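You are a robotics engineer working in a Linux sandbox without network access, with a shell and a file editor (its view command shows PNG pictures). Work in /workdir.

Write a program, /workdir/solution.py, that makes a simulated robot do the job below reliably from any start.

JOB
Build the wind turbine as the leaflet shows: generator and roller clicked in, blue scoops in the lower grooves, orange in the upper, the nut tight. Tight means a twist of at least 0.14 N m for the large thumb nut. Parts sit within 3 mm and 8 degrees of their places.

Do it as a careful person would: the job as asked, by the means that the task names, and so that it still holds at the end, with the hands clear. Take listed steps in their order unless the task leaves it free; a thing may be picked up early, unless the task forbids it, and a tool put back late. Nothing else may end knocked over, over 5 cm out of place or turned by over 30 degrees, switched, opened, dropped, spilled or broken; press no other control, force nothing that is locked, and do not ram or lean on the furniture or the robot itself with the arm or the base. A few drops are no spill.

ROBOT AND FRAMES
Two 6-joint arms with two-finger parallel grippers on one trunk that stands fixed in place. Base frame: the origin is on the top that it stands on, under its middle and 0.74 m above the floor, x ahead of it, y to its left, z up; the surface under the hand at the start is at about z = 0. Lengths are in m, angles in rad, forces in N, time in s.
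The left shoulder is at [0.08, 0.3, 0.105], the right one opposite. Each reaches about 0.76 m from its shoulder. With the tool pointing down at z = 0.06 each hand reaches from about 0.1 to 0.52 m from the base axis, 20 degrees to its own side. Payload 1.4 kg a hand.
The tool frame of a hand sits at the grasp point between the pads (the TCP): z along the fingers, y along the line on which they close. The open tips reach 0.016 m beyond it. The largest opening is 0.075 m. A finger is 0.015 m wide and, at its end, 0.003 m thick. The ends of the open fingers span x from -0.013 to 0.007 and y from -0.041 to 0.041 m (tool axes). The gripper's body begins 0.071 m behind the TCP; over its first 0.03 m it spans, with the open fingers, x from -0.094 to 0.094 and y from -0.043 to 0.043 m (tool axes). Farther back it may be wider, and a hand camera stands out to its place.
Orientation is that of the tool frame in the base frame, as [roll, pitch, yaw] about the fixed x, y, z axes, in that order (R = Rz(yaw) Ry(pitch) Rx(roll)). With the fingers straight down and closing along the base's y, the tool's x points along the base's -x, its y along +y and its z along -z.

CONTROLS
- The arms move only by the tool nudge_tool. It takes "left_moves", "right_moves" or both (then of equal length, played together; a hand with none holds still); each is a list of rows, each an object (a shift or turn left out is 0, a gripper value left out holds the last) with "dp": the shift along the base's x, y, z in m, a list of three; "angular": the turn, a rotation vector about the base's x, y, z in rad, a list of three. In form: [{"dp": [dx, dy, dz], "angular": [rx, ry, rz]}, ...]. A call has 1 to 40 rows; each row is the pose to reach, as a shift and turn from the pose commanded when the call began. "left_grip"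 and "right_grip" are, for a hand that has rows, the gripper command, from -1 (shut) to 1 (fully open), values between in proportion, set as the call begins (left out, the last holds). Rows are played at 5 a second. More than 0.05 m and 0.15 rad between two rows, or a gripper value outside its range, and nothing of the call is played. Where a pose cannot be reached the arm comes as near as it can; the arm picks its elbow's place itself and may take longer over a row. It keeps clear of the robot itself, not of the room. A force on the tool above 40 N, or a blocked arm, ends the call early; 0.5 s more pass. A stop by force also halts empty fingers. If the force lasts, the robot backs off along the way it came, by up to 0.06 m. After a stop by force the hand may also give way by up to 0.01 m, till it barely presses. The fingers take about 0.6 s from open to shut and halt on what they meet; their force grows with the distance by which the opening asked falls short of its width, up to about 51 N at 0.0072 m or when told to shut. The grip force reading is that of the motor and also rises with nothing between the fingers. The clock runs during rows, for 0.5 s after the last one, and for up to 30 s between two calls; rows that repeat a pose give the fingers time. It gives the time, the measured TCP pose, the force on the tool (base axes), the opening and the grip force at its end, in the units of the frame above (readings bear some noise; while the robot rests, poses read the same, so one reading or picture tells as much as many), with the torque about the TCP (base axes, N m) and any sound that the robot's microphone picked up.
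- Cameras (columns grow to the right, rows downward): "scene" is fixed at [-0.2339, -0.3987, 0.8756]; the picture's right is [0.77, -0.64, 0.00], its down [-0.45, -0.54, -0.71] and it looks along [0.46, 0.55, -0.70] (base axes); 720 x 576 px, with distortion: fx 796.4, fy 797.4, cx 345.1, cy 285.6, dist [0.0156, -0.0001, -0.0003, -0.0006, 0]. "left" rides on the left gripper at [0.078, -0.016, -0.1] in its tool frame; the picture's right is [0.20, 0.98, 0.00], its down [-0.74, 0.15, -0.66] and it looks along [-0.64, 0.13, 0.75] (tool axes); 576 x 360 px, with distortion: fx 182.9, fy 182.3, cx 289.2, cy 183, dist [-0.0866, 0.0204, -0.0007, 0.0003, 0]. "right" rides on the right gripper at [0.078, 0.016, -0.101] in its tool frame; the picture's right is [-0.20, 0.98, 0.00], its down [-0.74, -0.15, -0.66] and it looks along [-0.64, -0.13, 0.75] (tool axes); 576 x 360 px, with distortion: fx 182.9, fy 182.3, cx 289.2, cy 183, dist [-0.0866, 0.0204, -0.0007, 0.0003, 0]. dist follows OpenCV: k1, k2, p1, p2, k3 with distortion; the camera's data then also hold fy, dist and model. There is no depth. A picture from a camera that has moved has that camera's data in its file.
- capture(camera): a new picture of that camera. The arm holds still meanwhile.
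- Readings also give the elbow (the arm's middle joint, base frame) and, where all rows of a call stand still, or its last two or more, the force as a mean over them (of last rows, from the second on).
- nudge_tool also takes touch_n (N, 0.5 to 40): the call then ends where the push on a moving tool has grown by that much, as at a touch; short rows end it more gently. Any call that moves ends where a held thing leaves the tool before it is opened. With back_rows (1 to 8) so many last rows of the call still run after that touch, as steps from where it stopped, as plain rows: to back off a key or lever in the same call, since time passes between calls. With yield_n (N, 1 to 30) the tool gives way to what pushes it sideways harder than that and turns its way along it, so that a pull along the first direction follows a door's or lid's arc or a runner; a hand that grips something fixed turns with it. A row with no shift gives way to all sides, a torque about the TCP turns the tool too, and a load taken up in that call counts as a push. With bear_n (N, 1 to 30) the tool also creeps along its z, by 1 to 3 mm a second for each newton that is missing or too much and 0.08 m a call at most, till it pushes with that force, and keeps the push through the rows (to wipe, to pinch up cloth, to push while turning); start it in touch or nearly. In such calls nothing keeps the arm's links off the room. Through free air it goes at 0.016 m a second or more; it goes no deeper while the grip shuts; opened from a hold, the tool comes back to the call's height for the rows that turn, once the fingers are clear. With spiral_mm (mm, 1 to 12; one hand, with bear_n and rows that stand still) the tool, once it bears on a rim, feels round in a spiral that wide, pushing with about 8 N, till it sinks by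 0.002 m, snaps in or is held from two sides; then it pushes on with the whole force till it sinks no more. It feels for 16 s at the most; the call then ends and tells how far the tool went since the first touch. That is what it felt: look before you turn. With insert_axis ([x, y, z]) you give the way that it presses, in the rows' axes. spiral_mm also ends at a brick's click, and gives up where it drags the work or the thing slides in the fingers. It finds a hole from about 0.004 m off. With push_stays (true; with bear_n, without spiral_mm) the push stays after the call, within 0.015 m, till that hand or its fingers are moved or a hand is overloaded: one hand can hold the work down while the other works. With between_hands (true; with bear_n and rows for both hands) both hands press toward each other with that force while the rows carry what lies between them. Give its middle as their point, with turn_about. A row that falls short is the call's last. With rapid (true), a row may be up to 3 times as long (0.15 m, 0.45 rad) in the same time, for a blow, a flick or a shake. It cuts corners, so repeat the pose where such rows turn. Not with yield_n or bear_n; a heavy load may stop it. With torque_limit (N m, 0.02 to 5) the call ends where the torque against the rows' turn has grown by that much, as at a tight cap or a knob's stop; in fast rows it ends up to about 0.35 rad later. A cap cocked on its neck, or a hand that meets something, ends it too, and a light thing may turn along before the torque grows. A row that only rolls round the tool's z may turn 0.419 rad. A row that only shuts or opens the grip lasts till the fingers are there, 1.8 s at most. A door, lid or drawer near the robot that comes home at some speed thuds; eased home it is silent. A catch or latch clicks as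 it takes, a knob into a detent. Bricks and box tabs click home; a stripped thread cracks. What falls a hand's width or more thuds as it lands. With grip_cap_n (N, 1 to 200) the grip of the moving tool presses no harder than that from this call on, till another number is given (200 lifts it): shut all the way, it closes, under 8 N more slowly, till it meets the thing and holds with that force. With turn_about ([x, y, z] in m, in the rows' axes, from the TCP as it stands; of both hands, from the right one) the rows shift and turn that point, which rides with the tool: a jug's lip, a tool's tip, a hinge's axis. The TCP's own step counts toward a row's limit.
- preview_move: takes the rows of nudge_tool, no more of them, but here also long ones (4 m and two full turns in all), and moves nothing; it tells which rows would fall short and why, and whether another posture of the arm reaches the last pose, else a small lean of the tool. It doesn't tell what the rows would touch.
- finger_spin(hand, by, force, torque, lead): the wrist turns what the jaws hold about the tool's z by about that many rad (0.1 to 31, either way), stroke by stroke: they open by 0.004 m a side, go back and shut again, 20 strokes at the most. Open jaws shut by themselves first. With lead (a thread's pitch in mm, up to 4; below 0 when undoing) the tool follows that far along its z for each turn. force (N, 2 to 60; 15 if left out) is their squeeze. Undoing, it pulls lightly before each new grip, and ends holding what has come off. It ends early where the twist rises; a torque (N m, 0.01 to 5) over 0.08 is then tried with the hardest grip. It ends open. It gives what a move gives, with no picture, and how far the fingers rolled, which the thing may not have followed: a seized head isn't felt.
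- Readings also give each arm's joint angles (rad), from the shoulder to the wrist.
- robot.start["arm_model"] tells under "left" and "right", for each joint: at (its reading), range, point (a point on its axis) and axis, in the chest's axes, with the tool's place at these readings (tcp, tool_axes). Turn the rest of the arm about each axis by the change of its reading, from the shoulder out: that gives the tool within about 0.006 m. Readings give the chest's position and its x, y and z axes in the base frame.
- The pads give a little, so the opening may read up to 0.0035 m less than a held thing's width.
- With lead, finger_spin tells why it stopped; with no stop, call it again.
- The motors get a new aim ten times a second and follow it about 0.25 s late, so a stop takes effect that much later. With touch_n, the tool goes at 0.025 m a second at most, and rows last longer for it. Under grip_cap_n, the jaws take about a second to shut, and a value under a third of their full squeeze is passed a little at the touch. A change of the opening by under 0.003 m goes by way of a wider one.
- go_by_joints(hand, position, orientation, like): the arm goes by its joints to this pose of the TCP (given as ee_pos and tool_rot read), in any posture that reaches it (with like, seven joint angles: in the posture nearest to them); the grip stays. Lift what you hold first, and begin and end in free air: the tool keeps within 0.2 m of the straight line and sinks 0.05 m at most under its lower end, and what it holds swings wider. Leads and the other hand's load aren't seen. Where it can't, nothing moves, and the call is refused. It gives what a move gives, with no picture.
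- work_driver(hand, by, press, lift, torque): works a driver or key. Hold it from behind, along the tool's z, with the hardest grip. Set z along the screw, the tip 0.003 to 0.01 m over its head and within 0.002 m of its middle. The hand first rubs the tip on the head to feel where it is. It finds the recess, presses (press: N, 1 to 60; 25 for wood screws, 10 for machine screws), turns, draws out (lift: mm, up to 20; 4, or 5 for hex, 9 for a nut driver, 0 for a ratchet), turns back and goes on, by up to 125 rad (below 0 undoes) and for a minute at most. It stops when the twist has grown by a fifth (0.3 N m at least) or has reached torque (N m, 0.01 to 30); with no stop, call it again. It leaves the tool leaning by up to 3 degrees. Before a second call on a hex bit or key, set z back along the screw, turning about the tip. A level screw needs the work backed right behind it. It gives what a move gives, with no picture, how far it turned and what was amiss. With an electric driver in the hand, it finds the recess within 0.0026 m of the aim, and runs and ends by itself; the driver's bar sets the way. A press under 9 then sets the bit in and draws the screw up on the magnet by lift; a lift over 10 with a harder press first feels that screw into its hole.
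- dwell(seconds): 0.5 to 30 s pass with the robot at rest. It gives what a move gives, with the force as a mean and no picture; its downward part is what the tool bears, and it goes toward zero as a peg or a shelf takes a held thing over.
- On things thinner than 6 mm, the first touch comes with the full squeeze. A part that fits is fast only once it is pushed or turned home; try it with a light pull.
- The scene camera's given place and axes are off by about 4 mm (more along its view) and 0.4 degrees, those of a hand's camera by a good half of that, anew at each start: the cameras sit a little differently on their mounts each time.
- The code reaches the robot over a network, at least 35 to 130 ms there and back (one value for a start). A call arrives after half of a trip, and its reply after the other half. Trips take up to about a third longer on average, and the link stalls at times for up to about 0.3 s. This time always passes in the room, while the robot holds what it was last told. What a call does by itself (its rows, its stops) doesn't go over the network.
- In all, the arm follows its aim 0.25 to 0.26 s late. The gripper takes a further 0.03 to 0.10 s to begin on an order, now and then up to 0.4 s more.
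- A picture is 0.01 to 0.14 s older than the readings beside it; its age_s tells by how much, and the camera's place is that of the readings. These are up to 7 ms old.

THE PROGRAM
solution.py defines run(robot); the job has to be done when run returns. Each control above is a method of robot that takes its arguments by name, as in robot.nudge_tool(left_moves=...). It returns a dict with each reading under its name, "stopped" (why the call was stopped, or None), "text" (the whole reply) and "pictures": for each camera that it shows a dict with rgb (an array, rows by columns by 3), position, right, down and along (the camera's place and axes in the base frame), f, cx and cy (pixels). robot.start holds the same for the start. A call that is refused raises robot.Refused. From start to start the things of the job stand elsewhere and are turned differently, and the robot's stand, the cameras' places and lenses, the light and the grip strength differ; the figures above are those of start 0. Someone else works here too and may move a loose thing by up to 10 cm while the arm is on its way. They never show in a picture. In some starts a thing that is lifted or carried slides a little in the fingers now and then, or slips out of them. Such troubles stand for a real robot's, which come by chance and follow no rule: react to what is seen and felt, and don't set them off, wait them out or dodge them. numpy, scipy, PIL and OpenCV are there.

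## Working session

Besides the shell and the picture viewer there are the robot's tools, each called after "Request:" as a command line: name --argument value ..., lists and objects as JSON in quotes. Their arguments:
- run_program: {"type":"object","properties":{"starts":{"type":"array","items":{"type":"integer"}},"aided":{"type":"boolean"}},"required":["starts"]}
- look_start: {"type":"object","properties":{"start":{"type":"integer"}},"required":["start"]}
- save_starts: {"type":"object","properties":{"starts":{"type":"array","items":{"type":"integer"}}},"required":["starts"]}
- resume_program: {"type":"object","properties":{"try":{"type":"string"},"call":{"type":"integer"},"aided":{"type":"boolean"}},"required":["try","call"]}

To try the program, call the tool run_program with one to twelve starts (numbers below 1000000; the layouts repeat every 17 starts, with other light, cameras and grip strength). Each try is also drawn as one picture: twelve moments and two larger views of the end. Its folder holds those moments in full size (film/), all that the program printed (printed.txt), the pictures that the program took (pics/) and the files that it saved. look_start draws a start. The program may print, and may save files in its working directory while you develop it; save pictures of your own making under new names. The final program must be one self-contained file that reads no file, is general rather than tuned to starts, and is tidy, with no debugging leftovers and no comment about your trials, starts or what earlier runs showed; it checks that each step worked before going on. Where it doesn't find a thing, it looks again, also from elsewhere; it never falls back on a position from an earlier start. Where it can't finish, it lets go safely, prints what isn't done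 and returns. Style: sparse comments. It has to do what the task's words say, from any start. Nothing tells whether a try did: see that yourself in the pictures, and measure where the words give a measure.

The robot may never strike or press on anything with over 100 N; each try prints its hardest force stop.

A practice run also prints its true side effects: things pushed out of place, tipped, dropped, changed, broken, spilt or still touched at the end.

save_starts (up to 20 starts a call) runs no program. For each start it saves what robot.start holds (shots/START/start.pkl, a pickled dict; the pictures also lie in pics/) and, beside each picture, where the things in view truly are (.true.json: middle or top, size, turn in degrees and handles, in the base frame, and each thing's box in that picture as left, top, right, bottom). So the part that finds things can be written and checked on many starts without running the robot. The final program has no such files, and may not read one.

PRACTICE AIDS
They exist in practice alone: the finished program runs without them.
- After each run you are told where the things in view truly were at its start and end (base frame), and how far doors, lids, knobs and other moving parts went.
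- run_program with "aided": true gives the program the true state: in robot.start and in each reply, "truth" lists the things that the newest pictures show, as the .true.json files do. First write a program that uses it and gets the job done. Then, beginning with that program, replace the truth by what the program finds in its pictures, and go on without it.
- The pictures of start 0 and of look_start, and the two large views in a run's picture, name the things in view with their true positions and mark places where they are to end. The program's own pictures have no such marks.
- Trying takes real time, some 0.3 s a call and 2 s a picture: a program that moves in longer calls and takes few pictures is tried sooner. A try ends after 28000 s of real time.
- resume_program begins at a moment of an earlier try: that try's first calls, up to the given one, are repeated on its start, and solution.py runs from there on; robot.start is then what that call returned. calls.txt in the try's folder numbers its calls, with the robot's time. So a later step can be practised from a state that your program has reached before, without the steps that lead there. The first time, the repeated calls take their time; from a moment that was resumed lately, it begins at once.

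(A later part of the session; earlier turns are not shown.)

Request:
run_program --starts '[182,183,184,185,186,187,188,189,190,191,197,199]' --aided true

```text
start 182: the program ran to its end; ended at 1090 s after 756 calls; force stops 0; side effects: none; picture: runs/063_start182/film.png
truly, at the start (base frame, m): ball bearing middle [0.157, 0.087, 0.004], turned -126.0 degrees; drive wheel middle [0.193, 0.208, 0.007], turned -169.0 degrees; rotor plate middle [0.437, 0.386, 0.028], turned -51.0 degrees; blue scoop middle [0.209, 0.053, 0.026], turned -97.0 degrees; blue scoop middle [0.394, -0.016, 0.026], turned 95.0 degrees; blue scoop middle [0.409, -0.094, 0.026], turned 96.0 degrees; rotor plate middle [0.476, 0.19, 0.028], turned -89.0 degrees; orange scoop middle [0.347, 0.047, 0.026], turned -40.0 degrees; orange scoop middle [0.499, 0.032, 0.026], turned 163.0 degrees; orange scoop middle [0.201, -0.099, 0.026], turned 34.0 degrees; rotor disc middle [0.277, 0.539, 0.007], turned -2.0 degrees; generator middle [0.332, -0.014, 0.018], turned -165.0 degrees; drive roller middle [0.08, 0.034, 0.006], turned -80.0 degrees; large thumb nut middle [0.313, -0.107, 0.008], turned -164.0 degrees; axle keeper middle [0.395, -0.32, 0.005], turned -90.0 degrees; axle keeper middle [0.395, -0.26, 0.005], turned -90.0 degrees
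truly, at the end (base frame, m): rotor plate middle [0.345, 0.175, 0.142], turned -31.0 degrees; blue scoop middle [0.355, 0.145, 0.087], turned -91.0 degrees; blue scoop middle [0.315, 0.182, 0.087], turned 149.0 degrees; rotor plate middle [0.345, 0.175, 0.086], turned -90.0 degrees; orange scoop middle [0.323, 0.152, 0.143], turned -150.0 degrees; orange scoop middle [0.336, 0.204, 0.143], turned 90.0 degrees; rotor disc middle [0.345, 0.175, 0.177], turned -52.0 degrees; generator middle [0.345, 0.14, 0.034], turned -81.0 degrees; large thumb nut middle [0.345, 0.175, 0.192], turned -94.0 degrees; roof panel middle [0.485, -0.688, 0.014], turned -90.0 degrees; buggy chassis middle [0.455, -0.51, 0.028], turned -90.0 degrees; wheel axle middle [0.285, -0.31, 0.022], turned -90.0 degrees; axle keeper middle [0.395, -0.32, 0.005], turned -90.0 degrees
askew 6 1.7
real 1381 clicks 2
tries grbwpbbbpooodn

start 183: the program ran to its end; ended at 1104 s after 821 calls; force stops 0; side effects: none; picture: runs/063_start183/film.png
truly, at the start (base frame, m): ball bearing middle [0.393, 0.048, 0.004], turned -120.0 degrees; drive wheel middle [0.162, 0.321, 0.007], turned 36.0 degrees; rotor plate middle [0.416, 0.316, 0.028], turned -100.0 degrees; blue scoop middle [0.12, -0.093, 0.026], turned -34.0 degrees; blue scoop middle [0.315, 0.289, 0.026], turned 88.0 degrees; blue scoop middle [0.397, -0.071, 0.026], turned 16.0 degrees; rotor plate middle [0.463, 0.159, 0.028], turned 149.0 degrees; orange scoop middle [0.493, -0.142, 0.026], turned 133.0 degrees; orange scoop middle [0.249, -0.022, 0.026], turned 80.0 degrees; orange scoop middle [0.311, 0.003, 0.026], turned -64.0 degrees; rotor disc middle [0.45, 0.509, 0.007], turned -24.0 degrees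; generator middle [0.221, 0.129, 0.018], turned 176.0 degrees; drive roller middle [0.338, -0.074, 0.006], turned -144.0 degrees; large thumb nut middle [0.241, 0.251, 0.008], turned -105.0 degrees; axle keeper middle [0.395, -0.32, 0.005], turned -90.0 degrees; axle keeper middle [0.395, -0.26, 0.005], turned -90.0 degrees
truly, at the end (base frame, m): rotor plate middle [0.345, 0.175, 0.086], turned -90.0 degrees; blue scoop middle [0.354, 0.145, 0.087], turned -89.0 degrees; blue scoop middle [0.315, 0.182, 0.087], turned 150.0 degrees; rotor plate middle [0.345, 0.175, 0.142], turned 90.0 degrees; orange scoop middle [0.336, 0.205, 0.143], turned 91.0 degrees; orange scoop middle [0.324, 0.152, 0.143], turned -152.0 degrees; orange scoop middle [0.376, 0.168, 0.143], turned -30.0 degrees; rotor disc middle [0.345, 0.175, 0.177], turned -74.0 degrees; generator middle [0.345, 0.14, 0.034], turned 175.0 degrees; large thumb nut middle [0.345, 0.175, 0.192], turned -32.0 degrees; roof panel middle [0.485, -0.688, 0.014], turned -90.0 degrees; buggy chassis middle [0.455, -0.51, 0.028], turned -90.0 degrees
real 1425 clicks 2
tries grbwpbbbbpooodn

start 184: the program ran to its end; ended at 1105 s after 776 calls; force stops 0; side effects: none; picture: runs/063_start184/film.png
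truly, at the start (base frame, m): ball bearing middle [0.418, -0.199, 0.004], turned -91.0 degrees; drive wheel middle [0.239, 0.244, 0.007], turned 17.0 degrees; rotor plate middle [0.413, 0.257, 0.028], turned -92.0 degrees; blue scoop middle [0.076, -0.03, 0.026], turned -94.0 degrees; blue scoop middle [0.131, -0.001, 0.026], turned -60.0 degrees; blue scoop middle [0.232, -0.066, 0.026], turned -56.0 degrees; rotor plate middle [0.421, 0.119, 0.028], turned -90.0 degrees; orange scoop middle [0.336, -0.106, 0.026], turned -120.0 degrees; orange scoop middle [0.222, 0.05, 0.026], turned -149.0 degrees; orange scoop middle [0.204, 0.128, 0.026], turned 99.0 degrees; rotor disc middle [0.222, 0.364, 0.007], turned 26.0 degrees; generator middle [0.07, 0.077, 0.018], turned -138.0 degrees; drive roller middle [0.155, 0.212, 0.006], turned 68.0 degrees; large thumb nut middle [0.434, -0.077, 0.008], turned 84.0 degrees; solar battery middle [0.421, -0.268, 0.011], turned 90.0 degrees; axle keeper middle [0.345, -0.31, 0.005], turned -90.0 degrees
truly, at the end (base frame, m): rotor plate middle [0.295, 0.125, 0.142], turned -154.0 degrees; blue scoop middle [0.304, 0.095, 0.087], turned -92.0 degrees; blue scoop middle [0.265, 0.133, 0.087], turned 149.0 degrees; rotor plate middle [0.295, 0.125, 0.086], turned -91.0 degrees; orange scoop middle [0.326, 0.115, 0.143], turned -35.0 degrees; orange scoop middle [0.273, 0.103, 0.143], turned -155.0 degrees; orange scoop middle [0.289, 0.155, 0.143], turned 86.0 degrees; rotor disc middle [0.295, 0.125, 0.177], turned -56.0 degrees; generator middle [0.295, 0.09, 0.034], turned -138.0 degrees; large thumb nut middle [0.295, 0.125, 0.192], turned 128.0 degrees; buggy chassis middle [0.405, -0.56, 0.028], turned -90.0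 degrees; roof panel middle [0.435, -0.738, 0.014], turned -90.0 degrees; wheel axle middle [0.235, -0.28, 0.022], turned -90.0 degrees; buggy leaflet middle [0.594, -0.56, 0.133], turned -90.0 degrees; axle keeper middle [0.345, -0.31, 0.005], turned -90.0 degrees; twin cell holder middle [0.44, -0.36, 0.009], turned -90.0 degrees
real 1332 clicks 2
tries grbwpbbbpooodn

start 185: the program ran to its end; ended at 1429 s after 1099 calls; force stops 0; side effects: none; picture: runs/063_start185/film.png
truly, at the start (base frame, m): ball bearing middle [0.3, 0.137, 0.004], turned 80.0 degrees; drive wheel middle [0.231, 0.145, 0.007], turned -42.0 degrees; rotor plate middle [0.397, 0.545, 0.028], turned 98.0 degrees; blue scoop middle [0.621, 0.004, 0.026], turned 168.0 degrees; blue scoop middle [0.407, 0.054, 0.026], turned 68.0 degrees; blue scoop middle [0.248, 0.248, 0.026], turned 162.0 degrees; rotor plate middle [0.468, 0.295, 0.028], turned -66.0 degrees; orange scoop middle [0.162, 0.28, 0.026], turned -37.0 degrees; orange scoop middle [0.259, 0.346, 0.026], turned 114.0 degrees; orange scoop middle [0.513, 0.086, 0.026], turned -106.0 degrees; rotor disc middle [0.177, 0.465, 0.007], turned 164.0 degrees; generator middle [0.161, 0.334, 0.018], turned -68.0 degrees; drive roller middle [0.371, -0.011, 0.006], turned -159.0 degrees; large thumb nut middle [0.346, 0.076, 0.008], turned 60.0 degrees; axle keeper middle [0.395, -0.22, 0.005], turned -90.0 degrees; buggy chassis middle [0.455, -0.41, 0.028], turned -90.0 degrees
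truly, at the end (base frame, m): rotor plate middle [0.345, 0.275, 0.086], turned 31.0 degrees; blue scoop middle [0.315, 0.281, 0.087], turned 151.0 degrees; blue scoop middle [0.355, 0.245, 0.087], turned -91.0 degrees; rotor plate middle [0.345, 0.275, 0.142], turned -34.0 degrees; orange scoop middle [0.375, 0.265, 0.143], turned -33.0 degrees; orange scoop middle [0.338, 0.305, 0.143], turned 87.0 degrees; orange scoop middle [0.322, 0.253, 0.143], turned -154.0 degrees; rotor disc middle [0.345, 0.275, 0.177], turned 76.0 degrees; generator middle [0.345, 0.24, 0.034], turned -164.0 degrees; drive roller middle [0.345, 0.24, 0.048], turned 135.0 degrees; large thumb nut middle [0.345, 0.275, 0.192], turned 141.0 degrees; roof panel middle [0.485, -0.588, 0.014], turned -90.0 degrees; panel rest middle [0.485, -0.588, 0.006], turned -90.0 degrees; buggy chassis middle [0.455, -0.41, 0.028], turned -90.0 degrees
slid plate 9.3 35.6 [ 6.94 -0.47  8.48  0.15  1.38 -0.8 ]
slid blue 7.6 17.8 [ 3.96  0.29  2.67 -1.73  0.65 -2.33]
Trying again: the blue did not go in.
slid blue 13.0 19.0 [ 3.34 -1.36  1.02  1.61  3.98  0.34]
real 1779 clicks 2
tries grbbbwpbbbbbbbbbbbbbbbbbbpooodn

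start 186: the program ran to its end; ended at 1140 s after 803 calls; force stops 0; side effects: none; picture: runs/063_start186/film.png
truly, at the start (base frame, m): ball bearing middle [0.208, 0.478, 0.004], turned -49.0 degrees; drive wheel middle [0.44, 0.743, 0.007], turned -159.0 degrees; rotor plate middle [0.438, 0.615, 0.028], turned -87.0 degrees; blue scoop middle [0.366, 0.33, 0.026], turned -96.0 degrees; blue scoop middle [0.292, 0.329, 0.026], turned -30.0 degrees; blue scoop middle [0.444, 0.318, 0.026], turned -82.0 degrees; rotor plate middle [0.48, 0.49, 0.028], turned -87.0 degrees; orange scoop middle [0.307, 0.378, 0.026], turned 29.0 degrees; orange scoop middle [0.269, 0.217, 0.026], turned 30.0 degrees; orange scoop middle [0.431, 0.166, 0.026], turned -49.0 degrees; rotor disc middle [0.168, 0.655, 0.007], turned -27.0 degrees; generator middle [0.161, 0.381, 0.018], turned -114.0 degrees; drive roller middle [0.133, 0.165, 0.006], turned 36.0 degrees; large thumb nut middle [0.331, 0.227, 0.008], turned 137.0 degrees; buggy chassis middle [0.455, -0.21, 0.028], turned -90.0 degrees; roof panel middle [0.485, -0.388, 0.014], turned -90.0 degrees
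truly, at the end (base frame, m): rotor plate middle [0.345, 0.475, 0.142], turned -149.0 degrees; blue scoop middle [0.354, 0.445, 0.087], turned -91.0 degrees; blue scoop middle [0.315, 0.482, 0.087], turned 150.0 degrees; rotor plate middle [0.345, 0.475, 0.086], turned -90.0 degrees; orange scoop middle [0.325, 0.452, 0.143], turned -149.0 degrees; orange scoop middle [0.377, 0.468, 0.143], turned -31.0 degrees; rotor disc middle [0.345, 0.475, 0.177], turned -64.0 degrees; generator middle [0.345, 0.44, 0.034], turned 109.0 degrees; large thumb nut middle [0.345, 0.475, 0.192], turned -127.0 degrees
Trying again: the generator is not where it was.
real 1393 clicks 2
tries grbwpbbbbbpooodn

start 187: the program ran to its end; ended at 1133 s after 803 calls; force stops 0; side effects: none; picture: runs/063_start187/film.png
truly, at the start (base frame, m): ball bearing middle [0.45, -0.047, 0.004], turned 93.0 degrees; drive wheel middle [0.209, 0.466, 0.007], turned 172.0 degrees; rotor plate middle [0.353, 0.29, 0.028], turned -89.0 degrees; blue scoop middle [0.123, 0.179, 0.026], turned 180.0 degrees; blue scoop middle [0.508, -0.01, 0.026], turned -128.0 degrees; blue scoop middle [0.228, 0.006, 0.026], turned -135.0 degrees; rotor plate middle [0.48, 0.13, 0.028], turned -90.0 degrees; orange scoop middle [0.305, -0.071, 0.026], turned -134.0 degrees; orange scoop middle [0.196, 0.068, 0.026], turned 14.0 degrees; orange scoop middle [0.222, 0.123, 0.026], turned -55.0 degrees; rotor disc middle [0.428, 0.466, 0.007], turned -172.0 degrees; generator middle [0.313, -0.178, 0.018], turned -62.0 degrees; drive roller middle [0.16, -0.009, 0.006], turned -71.0 degrees; large thumb nut middle [0.438, 0.007, 0.008], turned -77.0 degrees; axle keeper middle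 [0.395, -0.31, 0.005], turned -90.0 degrees; bumper middle [0.395, -0.255, 0.007], turned -90.0 degrees
truly, at the end (base frame, m): rotor plate middle [0.345, 0.125, 0.142], turned -149.0 degrees; blue scoop middle [0.354, 0.095, 0.087], turned -88.0 degrees; blue scoop middle [0.314, 0.132, 0.087], turned 150.0 degrees; rotor plate middle [0.345, 0.125, 0.086], turned -89.0 degrees; orange scoop middle [0.324, 0.101, 0.143], turned -151.0 degrees; rotor disc middle [0.345, 0.125, 0.177], turned 152.0 degrees; large thumb nut middle [0.345, 0.125, 0.192], turned -52.0 degrees; buggy chassis middle [0.455, -0.56, 0.028], turned -90.0 degrees; roof panel middle [0.485, -0.738, 0.014], turned -90.0 degrees; wheel axle middle [0.285, -0.36, 0.022], turned -90.0 degrees; axle keeper middle [0.395, -0.37, 0.005], turned -90.0 degrees; wheel axle middle [0.285, -0.28, 0.022], turned -90.0 degrees
real 1363 clicks 2
tries grbwpbbbbbpooodn

start 188: the program ran to its end; ended at 1037 s after 723 calls; force stops 0; side effects: none; picture: runs/063_start188/film.png
truly, at the start (base frame, m): ball bearing middle [0.272, 0.067, 0.004], turned -53.0 degrees; drive wheel middle [0.157, 0.029, 0.007], turned -38.0 degrees; rotor plate middle [0.414, 0.321, 0.028], turned -73.0 degrees; blue scoop middle [0.185, -0.063, 0.026], turned 15.0 degrees; blue scoop middle [0.37, -0.075, 0.026], turned 123.0 degrees; blue scoop middle [0.264, 0.256, 0.026], turned -3.0 degrees; rotor plate middle [0.457, 0.149, 0.028], turned -160.0 degrees; orange scoop middle [0.273, 0.338, 0.026], turned -44.0 degrees; orange scoop middle [0.212, -0.116, 0.026], turned 49.0 degrees; orange scoop middle [0.442, -0.079, 0.026], turned 136.0 degrees; rotor disc middle [0.208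, 0.442, 0.007], turned 156.0 degrees; generator middle [0.132, -0.116, 0.018], turned -60.0 degrees; drive roller middle [0.391, 0.009, 0.006], turned -84.0 degrees; large thumb nut middle [0.453, -0.003, 0.008], turned -56.0 degrees; axle keeper middle [0.395, -0.32, 0.005], turned -90.0 degrees; axle keeper middle [0.395, -0.26, 0.005], turned -90.0 degrees
truly, at the end (base frame, m): rotor plate middle [0.345, 0.175, 0.086], turned -90.0 degrees; blue scoop middle [0.315, 0.182, 0.087], turned 148.0 degrees; blue scoop middle [0.354, 0.145, 0.087], turned -90.0 degrees; rotor plate middle [0.345, 0.175, 0.142], turned -152.0 degrees; orange scoop middle [0.376, 0.166, 0.143], turned -32.0 degrees; orange scoop middle [0.337, 0.205, 0.143], turned 87.0 degrees; orange scoop middle [0.323, 0.153, 0.143], turned -153.0 degrees; rotor disc middle [0.345, 0.175, 0.177], turned 80.0 degrees; generator middle [0.345, 0.14, 0.034], turned 72.0 degrees; large thumb nut middle [0.345, 0.175, 0.192], turned 13.0 degrees; roof panel middle [0.485, -0.688, 0.014], turned -90.0 degrees; buggy chassis middle [0.455, -0.51, 0.028], turned -90.0 degrees; wheel axle middle [0.285, -0.31, 0.022], turned -90.0 degrees; axle keeper middle [0.395, -0.32, 0.005], turned -90.0 degrees; wheel axle middle [0.285, -0.23, 0.022], turned -90.0 degrees
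real 1306 clicks 2
tries grbwpbbbpooodn

start 189: the program ran to its end; ended at 1057 s after 776 calls; force stops 0; side effects: none; picture: runs/063_start189/film.png
truly, at the start (base frame, m): ball bearing middle [0.453, 0.048, 0.004], turned -138.0 degrees; drive wheel middle [0.301, 0.447, 0.007], turned 47.0 degrees; rotor plate middle [0.43, 0.562, 0.028], turned 43.0 degrees; blue scoop middle [0.215, 0.33, 0.026], turned -89.0 degrees; blue scoop middle [0.299, 0.136, 0.026], turned -77.0 degrees; blue scoop middle [0.243, 0.107, 0.026], turned 19.0 degrees; rotor plate middle [0.447, 0.313, 0.028], turned 71.0 degrees; orange scoop middle [0.186, 0.186, 0.026], turned -130.0 degrees; orange scoop middle [0.356, 0.008, 0.026], turned 7.0 degrees; orange scoop middle [0.225, -0.073, 0.026], turned -73.0 degrees; rotor disc middle [0.148, 0.512, 0.007], turned -154.0 degrees; generator middle [0.386, 0.423, 0.018], turned 70.0 degrees; drive roller middle [0.235, 0.19, 0.006], turned -129.0 degrees; large thumb nut middle [0.392, 0.088, 0.008], turned -149.0 degrees; axle keeper middle [0.395, -0.22, 0.005], turned -90.0 degrees; buggy chassis middle [0.455, -0.41, 0.028], turned -90.0 degrees
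truly, at the end (base frame, m): rotor plate middle [0.345, 0.275, 0.086], turned 30.0 degrees; blue scoop middle [0.314, 0.282, 0.087], turned 148.0 degrees; blue scoop middle [0.355, 0.245, 0.087], turned -90.0 degrees; rotor plate middle [0.345, 0.275, 0.142], turned 89.0 degrees; orange scoop middle [0.324, 0.253, 0.143], turned -151.0 degrees; orange scoop middle [0.337, 0.305, 0.143], turned 90.0 degrees; orange scoop middle [0.376, 0.267, 0.143], turned -31.0 degrees; rotor disc middle [0.345, 0.275, 0.177], turned 121.0 degrees; generator middle [0.345, 0.24, 0.034], turned 23.0 degrees; large thumb nut middle [0.345, 0.275, 0.192], turned -78.0 degrees; roof panel middle [0.485, -0.588, 0.014], turned -90.0 degrees; panel rest middle [0.485, -0.588, 0.006], turned -90.0 degrees; buggy chassis middle [0.455, -0.41, 0.028], turned -90.0 degrees
real 1313 clicks 2
tries ggrbbbwpbbbpooodn

start 190: the program ran to its end; ended at 1181 s after 871 calls; force stops 0; side effects: none; picture: runs/063_start190/film.png
truly, at the start (base frame, m): ball bearing middle [0.404, -0.166, 0.004], turned -41.0 degrees; drive wheel middle [0.229, 0.172, 0.007], turned 137.0 degrees; rotor plate middle [0.365, 0.173, 0.028], turned 131.0 degrees; blue scoop middle [0.087, 0.132, 0.026], turned 87.0 degrees; blue scoop middle [0.163, -0.138, 0.026], turned 25.0 degrees; blue scoop middle [0.256, -0.133, 0.026], turned -145.0 degrees; rotor plate middle [0.429, 0.001, 0.028], turned 94.0 degrees; orange scoop middle [0.375, -0.102, 0.026], turned -122.0 degrees; orange scoop middle [0.094, -0.032, 0.026], turned -33.0 degrees; orange scoop middle [0.38, -0.264, 0.026], turned -168.0 degrees; rotor disc middle [0.247, 0.341, 0.007], turned 22.0 degrees; generator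 middle [0.484, -0.263, 0.018], turned 86.0 degrees; drive roller middle [0.155, -0.065, 0.006], turned 120.0 degrees; large thumb nut middle [0.32, -0.121, 0.008], turned 35.0 degrees; solar battery middle [0.421, -0.368, 0.011], turned 90.0 degrees; bumper middle [0.345, -0.355, 0.007], turned -90.0 degrees
truly, at the end (base frame, m): rotor plate middle [0.295, 0.025, 0.086], turned 149.0 degrees; blue scoop middle [0.265, 0.033, 0.087], turned 150.0 degrees; rotor plate middle [0.295, 0.025, 0.142], turned 89.0 degrees; orange scoop middle [0.274, 0.002, 0.143], turned -153.0 degrees; orange scoop middle [0.287, 0.055, 0.143], turned 90.0 degrees; rotor disc middle [0.295, 0.025, 0.177], turned -76.0 degrees; large thumb nut middle [0.295, 0.025, 0.192], turned 70.0 degrees; wheel axle middle [0.235, -0.46, 0.022], turned -90.0 degrees; buggy chassis middle [0.405, -0.66, 0.028], turned -90.0 degrees; axle keeper middle [0.345, -0.47, 0.005], turned -90.0 degrees; wheel axle middle [0.235, -0.38, 0.022], turned -90.0 degrees; axle keeper middle [0.345, -0.41, 0.005], turned -90.0 degrees; roof panel middle [0.435, -0.838, 0.014], turned -90.0 degrees; twin cell holder middle [0.44, -0.46, 0.009], turned -90.0 degrees; bumper middle [0.345, -0.355, 0.007], turned -90.0 degrees; solar battery middle [0.421, -0.368, 0.011], turned 90.0 degrees
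misread blue
misread blue
Trying again: the orange is not where it was.
real 1499 clicks 2
tries grbbbwpbbbbbpooodnnn

start 191: the program ran to its end; ended at 1313 s after 865 calls; force stops 0; side effects: none; picture: runs/063_start191/film.png
truly, at the start (base frame, m): ball bearing middle [0.192, -0.059, 0.004], turned 53.0 degrees; drive wheel middle [0.185, 0.156, 0.007], turned 130.0 degrees; rotor plate middle [0.409, 0.326, 0.028], turned -81.0 degrees; blue scoop middle [0.337, -0.17, 0.026], turned -66.0 degrees; blue scoop middle [0.412, -0.088, 0.026], turned -44.0 degrees; blue scoop middle [0.252, -0.058, 0.026], turned -81.0 degrees; rotor plate middle [0.412, 0.022, 0.028], turned 92.0 degrees; orange scoop middle [0.162, 0.019, 0.026], turned -74.0 degrees; orange scoop middle [0.18, -0.229, 0.026], turned 62.0 degrees; rotor disc middle [0.249, 0.373, 0.007], turned -26.0 degrees; generator middle [0.274, 0.251, 0.018], turned 140.0 degrees; drive roller middle [0.05, -0.064, 0.006], turned 10.0 degrees; large thumb nut middle [0.368, 0.153, 0.008], turned -60.0 degrees; solar battery middle [0.421, -0.318, 0.011], turned 90.0 degrees; bumper middle [0.345, -0.305, 0.007], turned -90.0 degrees; cell rest middle [0.445, -0.318, 0.003], turned -90.0 degrees
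truly, at the end (base frame, m): rotor plate middle [0.295, 0.075, 0.086], turned -91.0 degrees; blue scoop middle [0.265, 0.083, 0.087], turned 149.0 degrees; blue scoop middle [0.304, 0.044, 0.087], turned -93.0 degrees; rotor plate middle [0.295, 0.075, 0.142], turned 89.0 degrees; orange scoop middle [0.274, 0.053, 0.143], turned -152.0 degrees; orange scoop middle [0.287, 0.104, 0.143], turned 89.0 degrees; rotor disc middle [0.295, 0.075, 0.177], turned -112.0 degrees; generator middle [0.295, 0.04, 0.034], turned 91.0 degrees; large thumb nut middle [0.295, 0.075, 0.192], turned 48.0 degrees; buggy chassis middle [0.405, -0.61, 0.028], turned -90.0 degrees; wheel axle middle [0.235, -0.41, 0.022], turned -90.0 degrees; roof panel middle [0.435, -0.788, 0.014], turned -90.0 degrees; axle keeper middle [0.345, -0.36, 0.005], turned -90.0 degrees; twin cell holder middle [0.44, -0.41, 0.009], turned -90.0 degrees; buggy leaflet middle [0.594, -0.61, 0.133], turned -90.0 degrees; bumper middle [0.345, -0.305, 0.007], turned -90.0 degrees
slid orange 15.7 22.0 [ 2.35 -0.61 -0.42  2.03  2.85  0.81]
slid nut 7.7 12.6 [ 1.79  0.14  1.29  0.22  3.02 -0.21]
real 1487 clicks 2
tries grbwpbbbpooodn

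start 197: the program ran to its end; ended at 1266 s after 982 calls; force stops 0; side effects: none; picture: runs/063_start197/film.png
truly, at the start (base frame, m): drive wheel middle [0.216, 0.35, 0.007], turned -20.0 degrees; rotor plate middle [0.359, 0.274, 0.028], turned -18.0 degrees; blue scoop middle [0.419, -0.044, 0.026], turned 16.0 degrees; blue scoop middle [0.264, -0.007, 0.026], turned 111.0 degrees; blue scoop middle [0.305, -0.087, 0.026], turned -70.0 degrees; rotor plate middle [0.154, 0.062, 0.028], turned 143.0 degrees; orange scoop middle [0.391, -0.167, 0.026], turned 158.0 degrees; orange scoop middle [0.203, 0.191, 0.026], turned -178.0 degrees; orange scoop middle [0.276, -0.168, 0.026], turned -106.0 degrees; rotor disc middle [0.337, 0.47, 0.007], turned 152.0 degrees; generator middle [0.254, -0.097, 0.018], turned -101.0 degrees; drive roller middle [0.453, -0.089, 0.006], turned -58.0 degrees; large thumb nut middle [0.398, 0.117, 0.008], turned 33.0 degrees; solar battery middle [0.421, -0.268, 0.011], turned 90.0 degrees; axle keeper middle [0.345, -0.31, 0.005], turned -90.0 degrees; cell rest middle [0.445, -0.268, 0.003], turned -90.0 degrees
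truly, at the end (base frame, m): rotor plate middle [0.295, 0.125, 0.142], turned -31.0 degrees; blue scoop middle [0.265, 0.132, 0.087], turned 149.0 degrees; blue scoop middle [0.304, 0.094, 0.087], turned -91.0 degrees; rotor plate middle [0.295, 0.125, 0.086], turned 150.0 degrees; orange scoop middle [0.274, 0.103, 0.143], turned -151.0 degrees; orange scoop middle [0.287, 0.155, 0.143], turned 89.0 degrees; orange scoop middle [0.326, 0.117, 0.143], turned -29.0 degrees; rotor disc middle [0.295, 0.125, 0.177], turned 89.0 degrees; generator middle [0.295, 0.09, 0.034], turned 7.0 degrees; large thumb nut middle [0.295, 0.125, 0.192], turned 127.0 degrees; buggy chassis middle [0.405, -0.56, 0.028], turned -90.0 degrees; roof panel middle [0.435, -0.738, 0.014], turned -90.0 degrees; wheel axle middle [0.235, -0.28, 0.022], turned -90.0 degrees; buggy leaflet middle [0.594, -0.56, 0.133], turned -90.0 degrees
misread blue
real 1511 clicks 2
tries grrrrrrrrrrbwpbbbbpooodn

start 199: the program ran to its end; ended at 1085 s after 826 calls; force stops 0; side effects: none; picture: runs/063_start199/film.png
truly, at the start (base frame, m): ball bearing middle [0.157, 0.087, 0.004], turned -126.0 degrees; drive wheel middle [0.193, 0.208, 0.007], turned -169.0 degrees; rotor plate middle [0.437, 0.386, 0.028], turned -51.0 degrees; blue scoop middle [0.209, 0.053, 0.026], turned -97.0 degrees; blue scoop middle [0.394, -0.016, 0.026], turned 95.0 degrees; blue scoop middle [0.409, -0.094, 0.026], turned 96.0 degrees; rotor plate middle [0.476, 0.19, 0.028], turned -89.0 degrees; orange scoop middle [0.347, 0.047, 0.026], turned -40.0 degrees; orange scoop middle [0.499, 0.032, 0.026], turned 163.0 degrees; orange scoop middle [0.201, -0.099, 0.026], turned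 34.0 degrees; rotor disc middle [0.277, 0.539, 0.007], turned -2.0 degrees; generator middle [0.332, -0.014, 0.018], turned -165.0 degrees; drive roller middle [0.08, 0.034, 0.006], turned -80.0 degrees; large thumb nut middle [0.313, -0.107, 0.008], turned -164.0 degrees; axle keeper middle [0.395, -0.32, 0.005], turned -90.0 degrees; axle keeper middle [0.395, -0.26, 0.005], turned -90.0 degrees
truly, at the end (base frame, m): rotor plate middle [0.345, 0.175, 0.142], turned -36.0 degrees; blue scoop middle [0.353, 0.145, 0.087], turned -92.0 degrees; blue scoop middle [0.314, 0.183, 0.087], turned 147.0 degrees; rotor plate middle [0.345, 0.175, 0.086], turned -91.0 degrees; orange scoop middle [0.375, 0.165, 0.143], turned -36.0 degrees; orange scoop middle [0.322, 0.154, 0.143], turned -156.0 degrees; rotor disc middle [0.345, 0.175, 0.177], turned -68.0 degrees; generator middle [0.345, 0.14, 0.034], turned -80.0 degrees; large thumb nut middle [0.345, 0.175, 0.192], turned -93.0 degrees; roof panel middle [0.485, -0.688, 0.014], turned -90.0 degrees; buggy chassis middle [0.455, -0.51, 0.028], turned -90.0 degrees; wheel axle middle [0.285, -0.31, 0.022], turned -90.0 degrees; axle keeper middle [0.395, -0.32, 0.005], turned -90.0 degrees
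slid nut 5.2 12.9 [ 1.64 -0.03  3.3   0.12  1.25 -0.06]
real 1336 clicks 2
tries gggggrbwpbbbpooodn
```

```bash
cd /workdir; grep -v sink runs/063_start185/v.txt | cut -c1-150 | grep -B32 -A12 'did not go in' | cut -c1-130; echo; grep 'roller\|^closed' runs/063_start197/v.txt | head -28 | cut -c1-130; echo;  grep 'generator\|^closed' runs/063_start199/v.txt | head -16 | cut -c1-130
```

```text
SAVED s7 at call 394 t472.6
plan blue 9.3 left [623.  15.] tilt 60 arc 28 spot [437.  36.   0.]
  [399 t483.6] every row is in reach
closed [ 4.14  1.43 -2.11] gap 4.9
plan blue 3.3 left [437.  35.] tilt 7 arc 18 spot None
  [433 t537.1] every row is in reach
closed [-0.24  0.36  0.64] gap 4.2
[450] blue lined off -0.9 1.1 12.4 | err 0.3 -0.4 -0 | foot 73 tilt 1 (0.7) | F 5.7 2 2.4
[461] blue entered off 0.3 -0.1 5.4 | err 0.3 0.4 -1.1 | foot 66 tilt 1 (1.0) | F -4.4 0.8 1.7
[464] blue lined off 2.2 0.6 13.8 | err 0.4 -0 -0.7 | foot 74 tilt 1 (1.2) | F -6.3 -0.3 -3.3
[476] blue entered off 1.5 0.5 4.9 | err 0.9 0.9 -0.5 | foot 66 tilt 1 (0.6) | F -0.2 -0.5 4.1
[479] blue lined off -1.6 0.2 12.9 | err 0.5 0.3 -0.5 | foot 73 tilt 1 (0.8) | F 6.3 0.2 3.2
[490] blue entered off -0.4 -1.1 5.2 | err 0.6 1 -0.3 | foot 66 tilt 1 (1.1) | F -5.2 -0.5 -2.4
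[493] blue lined off -1.4 0 12.8 | err 1.2 0.2 -0.7 | foot 74 tilt 1 (0.2) | F -6.2 -1.2 -3.1
[504] blue entered off 0.2 1.4 3.8 | err 0.1 0.6 -0.6 | foot 64 tilt 2 (0.7) | F -0.6 -0.2 0
[507] blue lined off -1.1 0.3 12.1 | err 0.5 -0 -0.4 | foot 73 tilt 1 (0.4) | F 6.1 1.6 2.6
[519] blue entered off -0.1 -0.9 4.8 | err 0.4 0.8 -0.7 | foot 66 tilt 1 (0.8) | F -4.9 -0.4 0.2
[522] blue lined off 2 0.2 13.3 | err 0.6 0.5 -0.1 | foot 74 tilt 1 (1.5) | F -6.6 0 -3.2
[534] blue entered off 1 -0.5 4.9 | err 0.9 -0.3 -0.5 | foot 66 tilt 1 (1.2) | F 4.4 0.6 6.6
[537] blue lined off -2.4 0.6 12.9 | err 1.2 0.2 -0.6 | foot 73 tilt 2 (0.8) | F 6.8 -1.1 2.7
[549] blue entered off -1.7 0.2 4.7 | err 1.1 -0.2 -0.7 | foot 66 tilt 2 (0.5) | F 5 0.3 6.2
[552] blue lined off 0.1 0.5 14 | err 0.9 -0.1 -0.5 | foot 75 tilt 2 (0.7) | F 0.6 0.4 1.6
[564] blue entered off 0 -0.1 4.9 | err 1.1 0.4 -0.5 | foot 66 tilt 2 (0.5) | F 0.3 1 4.6
[568] blue lined off 1.1 1.7 13 | err 1.1 1.2 -1.4 | foot 73 tilt 4 (0.3) | F -5.2 -1.8 -2.8
[579] blue entered off 2 1.6 5 | err 1.2 1.1 -1.5 | foot 65 tilt 5 (0.2) | F 3.2 -0.5 4.9
[583] blue lined off 1.4 -0 12.8 | err 1 2.1 -0.7 | foot 73 tilt 5 (1.3) | F -6.1 -1.7 -3.6
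[593] blue entered off 0.5 -1.4 5.1 | err 0.6 0.8 -1.5 | foot 65 tilt 4 (2.3) | F -4.5 -0.3 -4
[596] blue lined off 3.5 -4.1 13.7 | err 2.3 1.4 -0.9 | foot 73 tilt 6 (0.1) | F -6.3 -1.4 -3.3
[608] blue entered off 2 0.9 5.5 | err 2 1.4 -1 | foot 65 tilt 6 (0.4) | F 5 -0.3 7
[612] blue lined off 1.3 1.5 12.2 | err 0.8 2.3 -1.3 | foot 72 tilt 5 (1.4) | F -5.6 -0.6 -3.3
[618] blue entered off 0.4 -0.4 7.1 | err 0.4 1.3 -1.5 | foot 67 tilt 5 (2.2) | F -4.5 1.1 -4.2
  [635 t716.8] look (385, 413) 0.8s ODD blue(-0 1.3 0 2.6)
Trying again: the blue did not go in.
plan blue 4.3 left [135.  93.] tilt 0 arc 53 spot None
  [639 t721.5] look (1003, 1100) 4.0s ODD roller(-0.1 0.4 -0.2)
  [640 t721.5] every row is in reach
closed [-0.04  1.09  0.05] gap 5.0
slid blue 13.0 19.0 [ 3.34 -1.36  1.02  1.61  3.98  0.34]
[657] blue lined off -0.4 -0.2 11.7 | err 0.5 0.1 -0.7 | foot 73 tilt 1 (0.5) | F 5.7 0.8 2.1
[668] blue entered off 0.6 0.3 4.6 | err 0.4 0.5 -0.9 | foot 66 tilt 1 (0.8) | F -1.5 -0.3 3.1
[671] blue lined off 0.2 0.5 12.3 | err 0.8 0.9 -1.1 | foot 73 tilt 1 (0.9) | F -4.8 -1.1 -3.3
[687] blue entered off 0.9 1.1 -1.5 | err 1 0.5 -0.9 | foot 60 tilt 0 (0.7) | F 0.8 0.3 4.8
[688] blue trued off 0.8 0.6 1.9 | err 0.2 -0.3 -0.6 | foot 63 tilt 1 (1.0) | F 6.5 0.8 2.6
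[689] blue trued off 1.2 -0.3 0.9 | err 0.4 -0.4 -1.5 | foot 62 tilt 0 (0.8) | F -5.3 -0.3 -3
[690] blue trued off 0.6 -0.2 1.1 | err 0.5 -0.8 -1.3 | foot 62 tilt 1 (0.9) | F -6.2 0.2 -2.3

  [2] found roller [453. -91.  -0.] (-0.2 -1.8 -0.1)
closed [-0.11  0.43 -0.65] gap 26.6
plan roller 7.3 left [454. -90.] tilt 35 arc 36 spot [336. -29.   0.]
closed [ 1.52 -0.35 -0.65] gap 12.7
plan roller 2.4 left [337. -29.] tilt 10 arc -168 spot None
closed [ 2.23  0.31 -0.07] gap 12.2
  [104 t140.6] look (642, 702) 0.4s ODD roller(-2.8 1.8 -1.9 tilt 1/0.5)
  [107 t144.4] look (1702, 1845) 1.3s ODD roller(-1.6 2 -1.9 tilt 0/0.7)
  [109 t147.2] look (713, 855) 0.9s ODD roller(-1.3 2.4 -1.9)
[109] roller lined off -0.1 0.8 16.2 | err -1.1 3.3 -1.9 | foot 61 tilt 0 (0.3) | F 4.1 -4.7 1.4
[124] roller entered off 0.8 -1 5.1 | err -1.3 2.6 -3 | foot 51 tilt 1 (0.4) | F -2.1 1.3 3
  [127 t162.3] look (724, 848) 1.3s ODD roller(-1.4 1.6 -2.5 tilt 1/0.2)
[127] roller lined off -0.2 -1 16.6 | err -1.2 2.6 -2.5 | foot 62 tilt 1 (0.2) | F -6 3 -3.2
[142] roller entered off 0.7 -0.9 5.6 | err -1.2 2.7 -2.5 | foot 51 tilt 1 (0.6) | F -0.8 1.5 2.9
  [145 t177.6] look (718, 853) 0.6s ODD roller(-1.8 1.8 -2)
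[145] roller lined off -1.6 2.2 15 | err -1.6 2.8 -2 | foot 60 tilt 0 (0.5) | F 4.8 -4 0.6
[159] roller entered off 0.1 0.6 5.5 | err -1.8 3.1 -2.6 | foot 51 tilt 0 (0.8) | F 2 -1.6 5
  [162 t192.1] look (719, 853) 1.2s ODD roller(-1.9 1.8 -2.6)
[162] roller lined off 0.3 0.2 15.5 | err -1.7 2.7 -2.6 | foot 61 tilt 0 (0.4) | F -0.9 -1.3 -3.3
[179] roller entered off 0.9 0.4 5.2 | err -1.1 3 -2.8 | foot 51 tilt 0 (0.4) | F -1 -1.4 4.4
  [182 t208.9] look (716, 849) 0.7s ODD roller(-1.3 2.2 -1.8)
[182] roller lined off -0.1 1.7 16.2 | err -1.1 3.2 -1.8 | foot 61 tilt 0 (0.6) | F 1.2 0.9 -3.8
[199] roller entered off -0.6 -0.4 5.3 | err -1.6 3.1 -2.7 | foot 51 tilt 0 (0.5) | F -0.3 0.4 4.3
  [202 t225.8] look (700, 849) 1.2s ODD roller(-1.2 2.4 -2.4)
[202] roller lined off -1 -0.1 15.6 | err -1 3.4 -2.4 | foot 61 tilt 0 (0.5) | F 0.9 -0.5 -3.8
[219] roller entered off -1.2 -1.5 5.2 | err -1.1 3 -2.7 | foot 51 tilt 0 (0.6) | F 1 0 4.9
  [222 t242.6] look (706, 849) 3.2s ODD roller(-1.6 1.9 -1.6)
[222] roller lined off -0.4 0.4 16.4 | err -1.4 2.9 -1.6 | foot 61 tilt 0 (0.3) | F -0.9 -1.4 -2.6

  [2] found generator [328. -12.   0.] (-4.2 2 -0.5)
plan generator 2.4 left [332. -13.] tilt 0 arc 144 spot None
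closed [-0.31 -0.46 -0.29] gap 26.6
[39] generator lined off 0.2 0.5 9.9 | err 0.4 -0.5 0.4 | foot 25 tilt 1 (0.1) | F -0.8 -0.6 1.4
[46] generator entered off 0.5 0.7 5.9 | err -0.4 -0.4 0.4 | foot 21 tilt 1 (0.2) | F -5.4 2.8 3.6
[49] generator lined off 1.1 0.1 11 | err 0.1 -0.8 0.5 | foot 26 tilt 2 (0.3) | F -2.7 1 -1.9
[60] generator entered off 1 -1.1 6 | err -0.8 -0.1 -0.5 | foot 22 tilt 1 (0.1) | F 1 0.1 3.9
[63] generator lined off -3.6 1.5 11.5 | err -0.3 -0.4 0 | foot 27 tilt 2 (0.5) | F 6.5 -4.7 -0.5
[75] generator entered off 0.2 0.5 5.1 | err 0.6 -0.6 -0.4 | foot 21 tilt 2 (0.7) | F -6 3.3 1.2
[78] generator lined off 2.2 1 11.9 | err 0.3 -0 0.4 | foot 27 tilt 2 (0.1) | F 7.6 -4 0.6
[90] generator entered off 0.6 0.7 5.2 | err -0.3 -0.3 -0.3 | foot 21 tilt 2 (0.3) | F -5 3.3 1.2
[93] generator lined off -0.7 0.3 12.4 | err -0.5 -0.8 -0.1 | foot 28 tilt 2 (0.4) | F -2.6 3 -1.2
[111] generator entered off -0.8 -0.8 -0.4 | err -0.5 0.1 -0.9 | foot 16 tilt 1 (0.5) | F 1.6 -0.1 3.3
let go generator False [ 0.2  -0.14 -0.07 -0.    0.14  0.  ]
[115] done generator est 0 -35.2 15.9 lean 0 -0.1 | err 0 -0.2 -0.6 | z 16 51 yaw -80.0 tilt 0
closed [-0.12  0.44 -0.79] gap 12.6
```

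```bash
cd /workdir && ls && wc -l dev/*.py && cat build.py && cat stub.py
```

```text
build.py
dev
dev_029
dev_035
dev_036
dev_037
dev_041
dev_042
dev_043
dev_044
dev_046
dev_050
dev_052
dev_063
dev_old
pics
runs
shots
solution.py
start0
stub.py
stub_drop.py
stub_multi.py
tmp
   170 dev/a_core.py
   226 dev/b_shapes.py
   274 dev/c_vision.py
    96 dev/d_body.py
   198 dev/e_find.py
   269 dev/f_arm.py
   230 dev/g_cell.py
   211 dev/h_plan.py
   509 dev/i_job.py
    29 dev/x_ba.py
   141 dev/x_dev.py
    56 dev/x_fake.py
    34 dev/x_probe.py
     8 dev/x_sheet.py
    47 dev/x_util.py
  2498 total
"""Joins the layers into one file without the debugging lines."""
import re,sys,ast,glob
src=''
for f in sorted(glob.glob('/workdir/dev/[a-i]_*.py')):
    src+=re.sub(r'^from [a-i]_\w+ import \*\n','',open(f).read())
L=[l for l in src.split('\n') if not re.match(r'\s*(debug|note)\(',l) and not l.startswith('debug = note')]
out=[]
ind=lambda l:len(l)-len(l.lstrip())
for i,l in enumerate(L):
    if l.rstrip().endswith(':') and l.strip().startswith('if ') and (not L[i+1].strip() or ind(L[i+1])<=ind(l)): sys.exit('empty if: '+l)
    out.append(l)
src='\n'.join(out);ast.parse(src)
assert 'debug' not in src and 'note(' not in src
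open(sys.argv[1] if len(sys.argv)>1 else '/workdir/solution.py','w').write(src);print(len(out),'lines; longest',max(map(len,out)))
import sys
sys.path.insert(0, '/workdir/dev')
from x_dev import devrun
def run(robot):
    devrun(robot)
```

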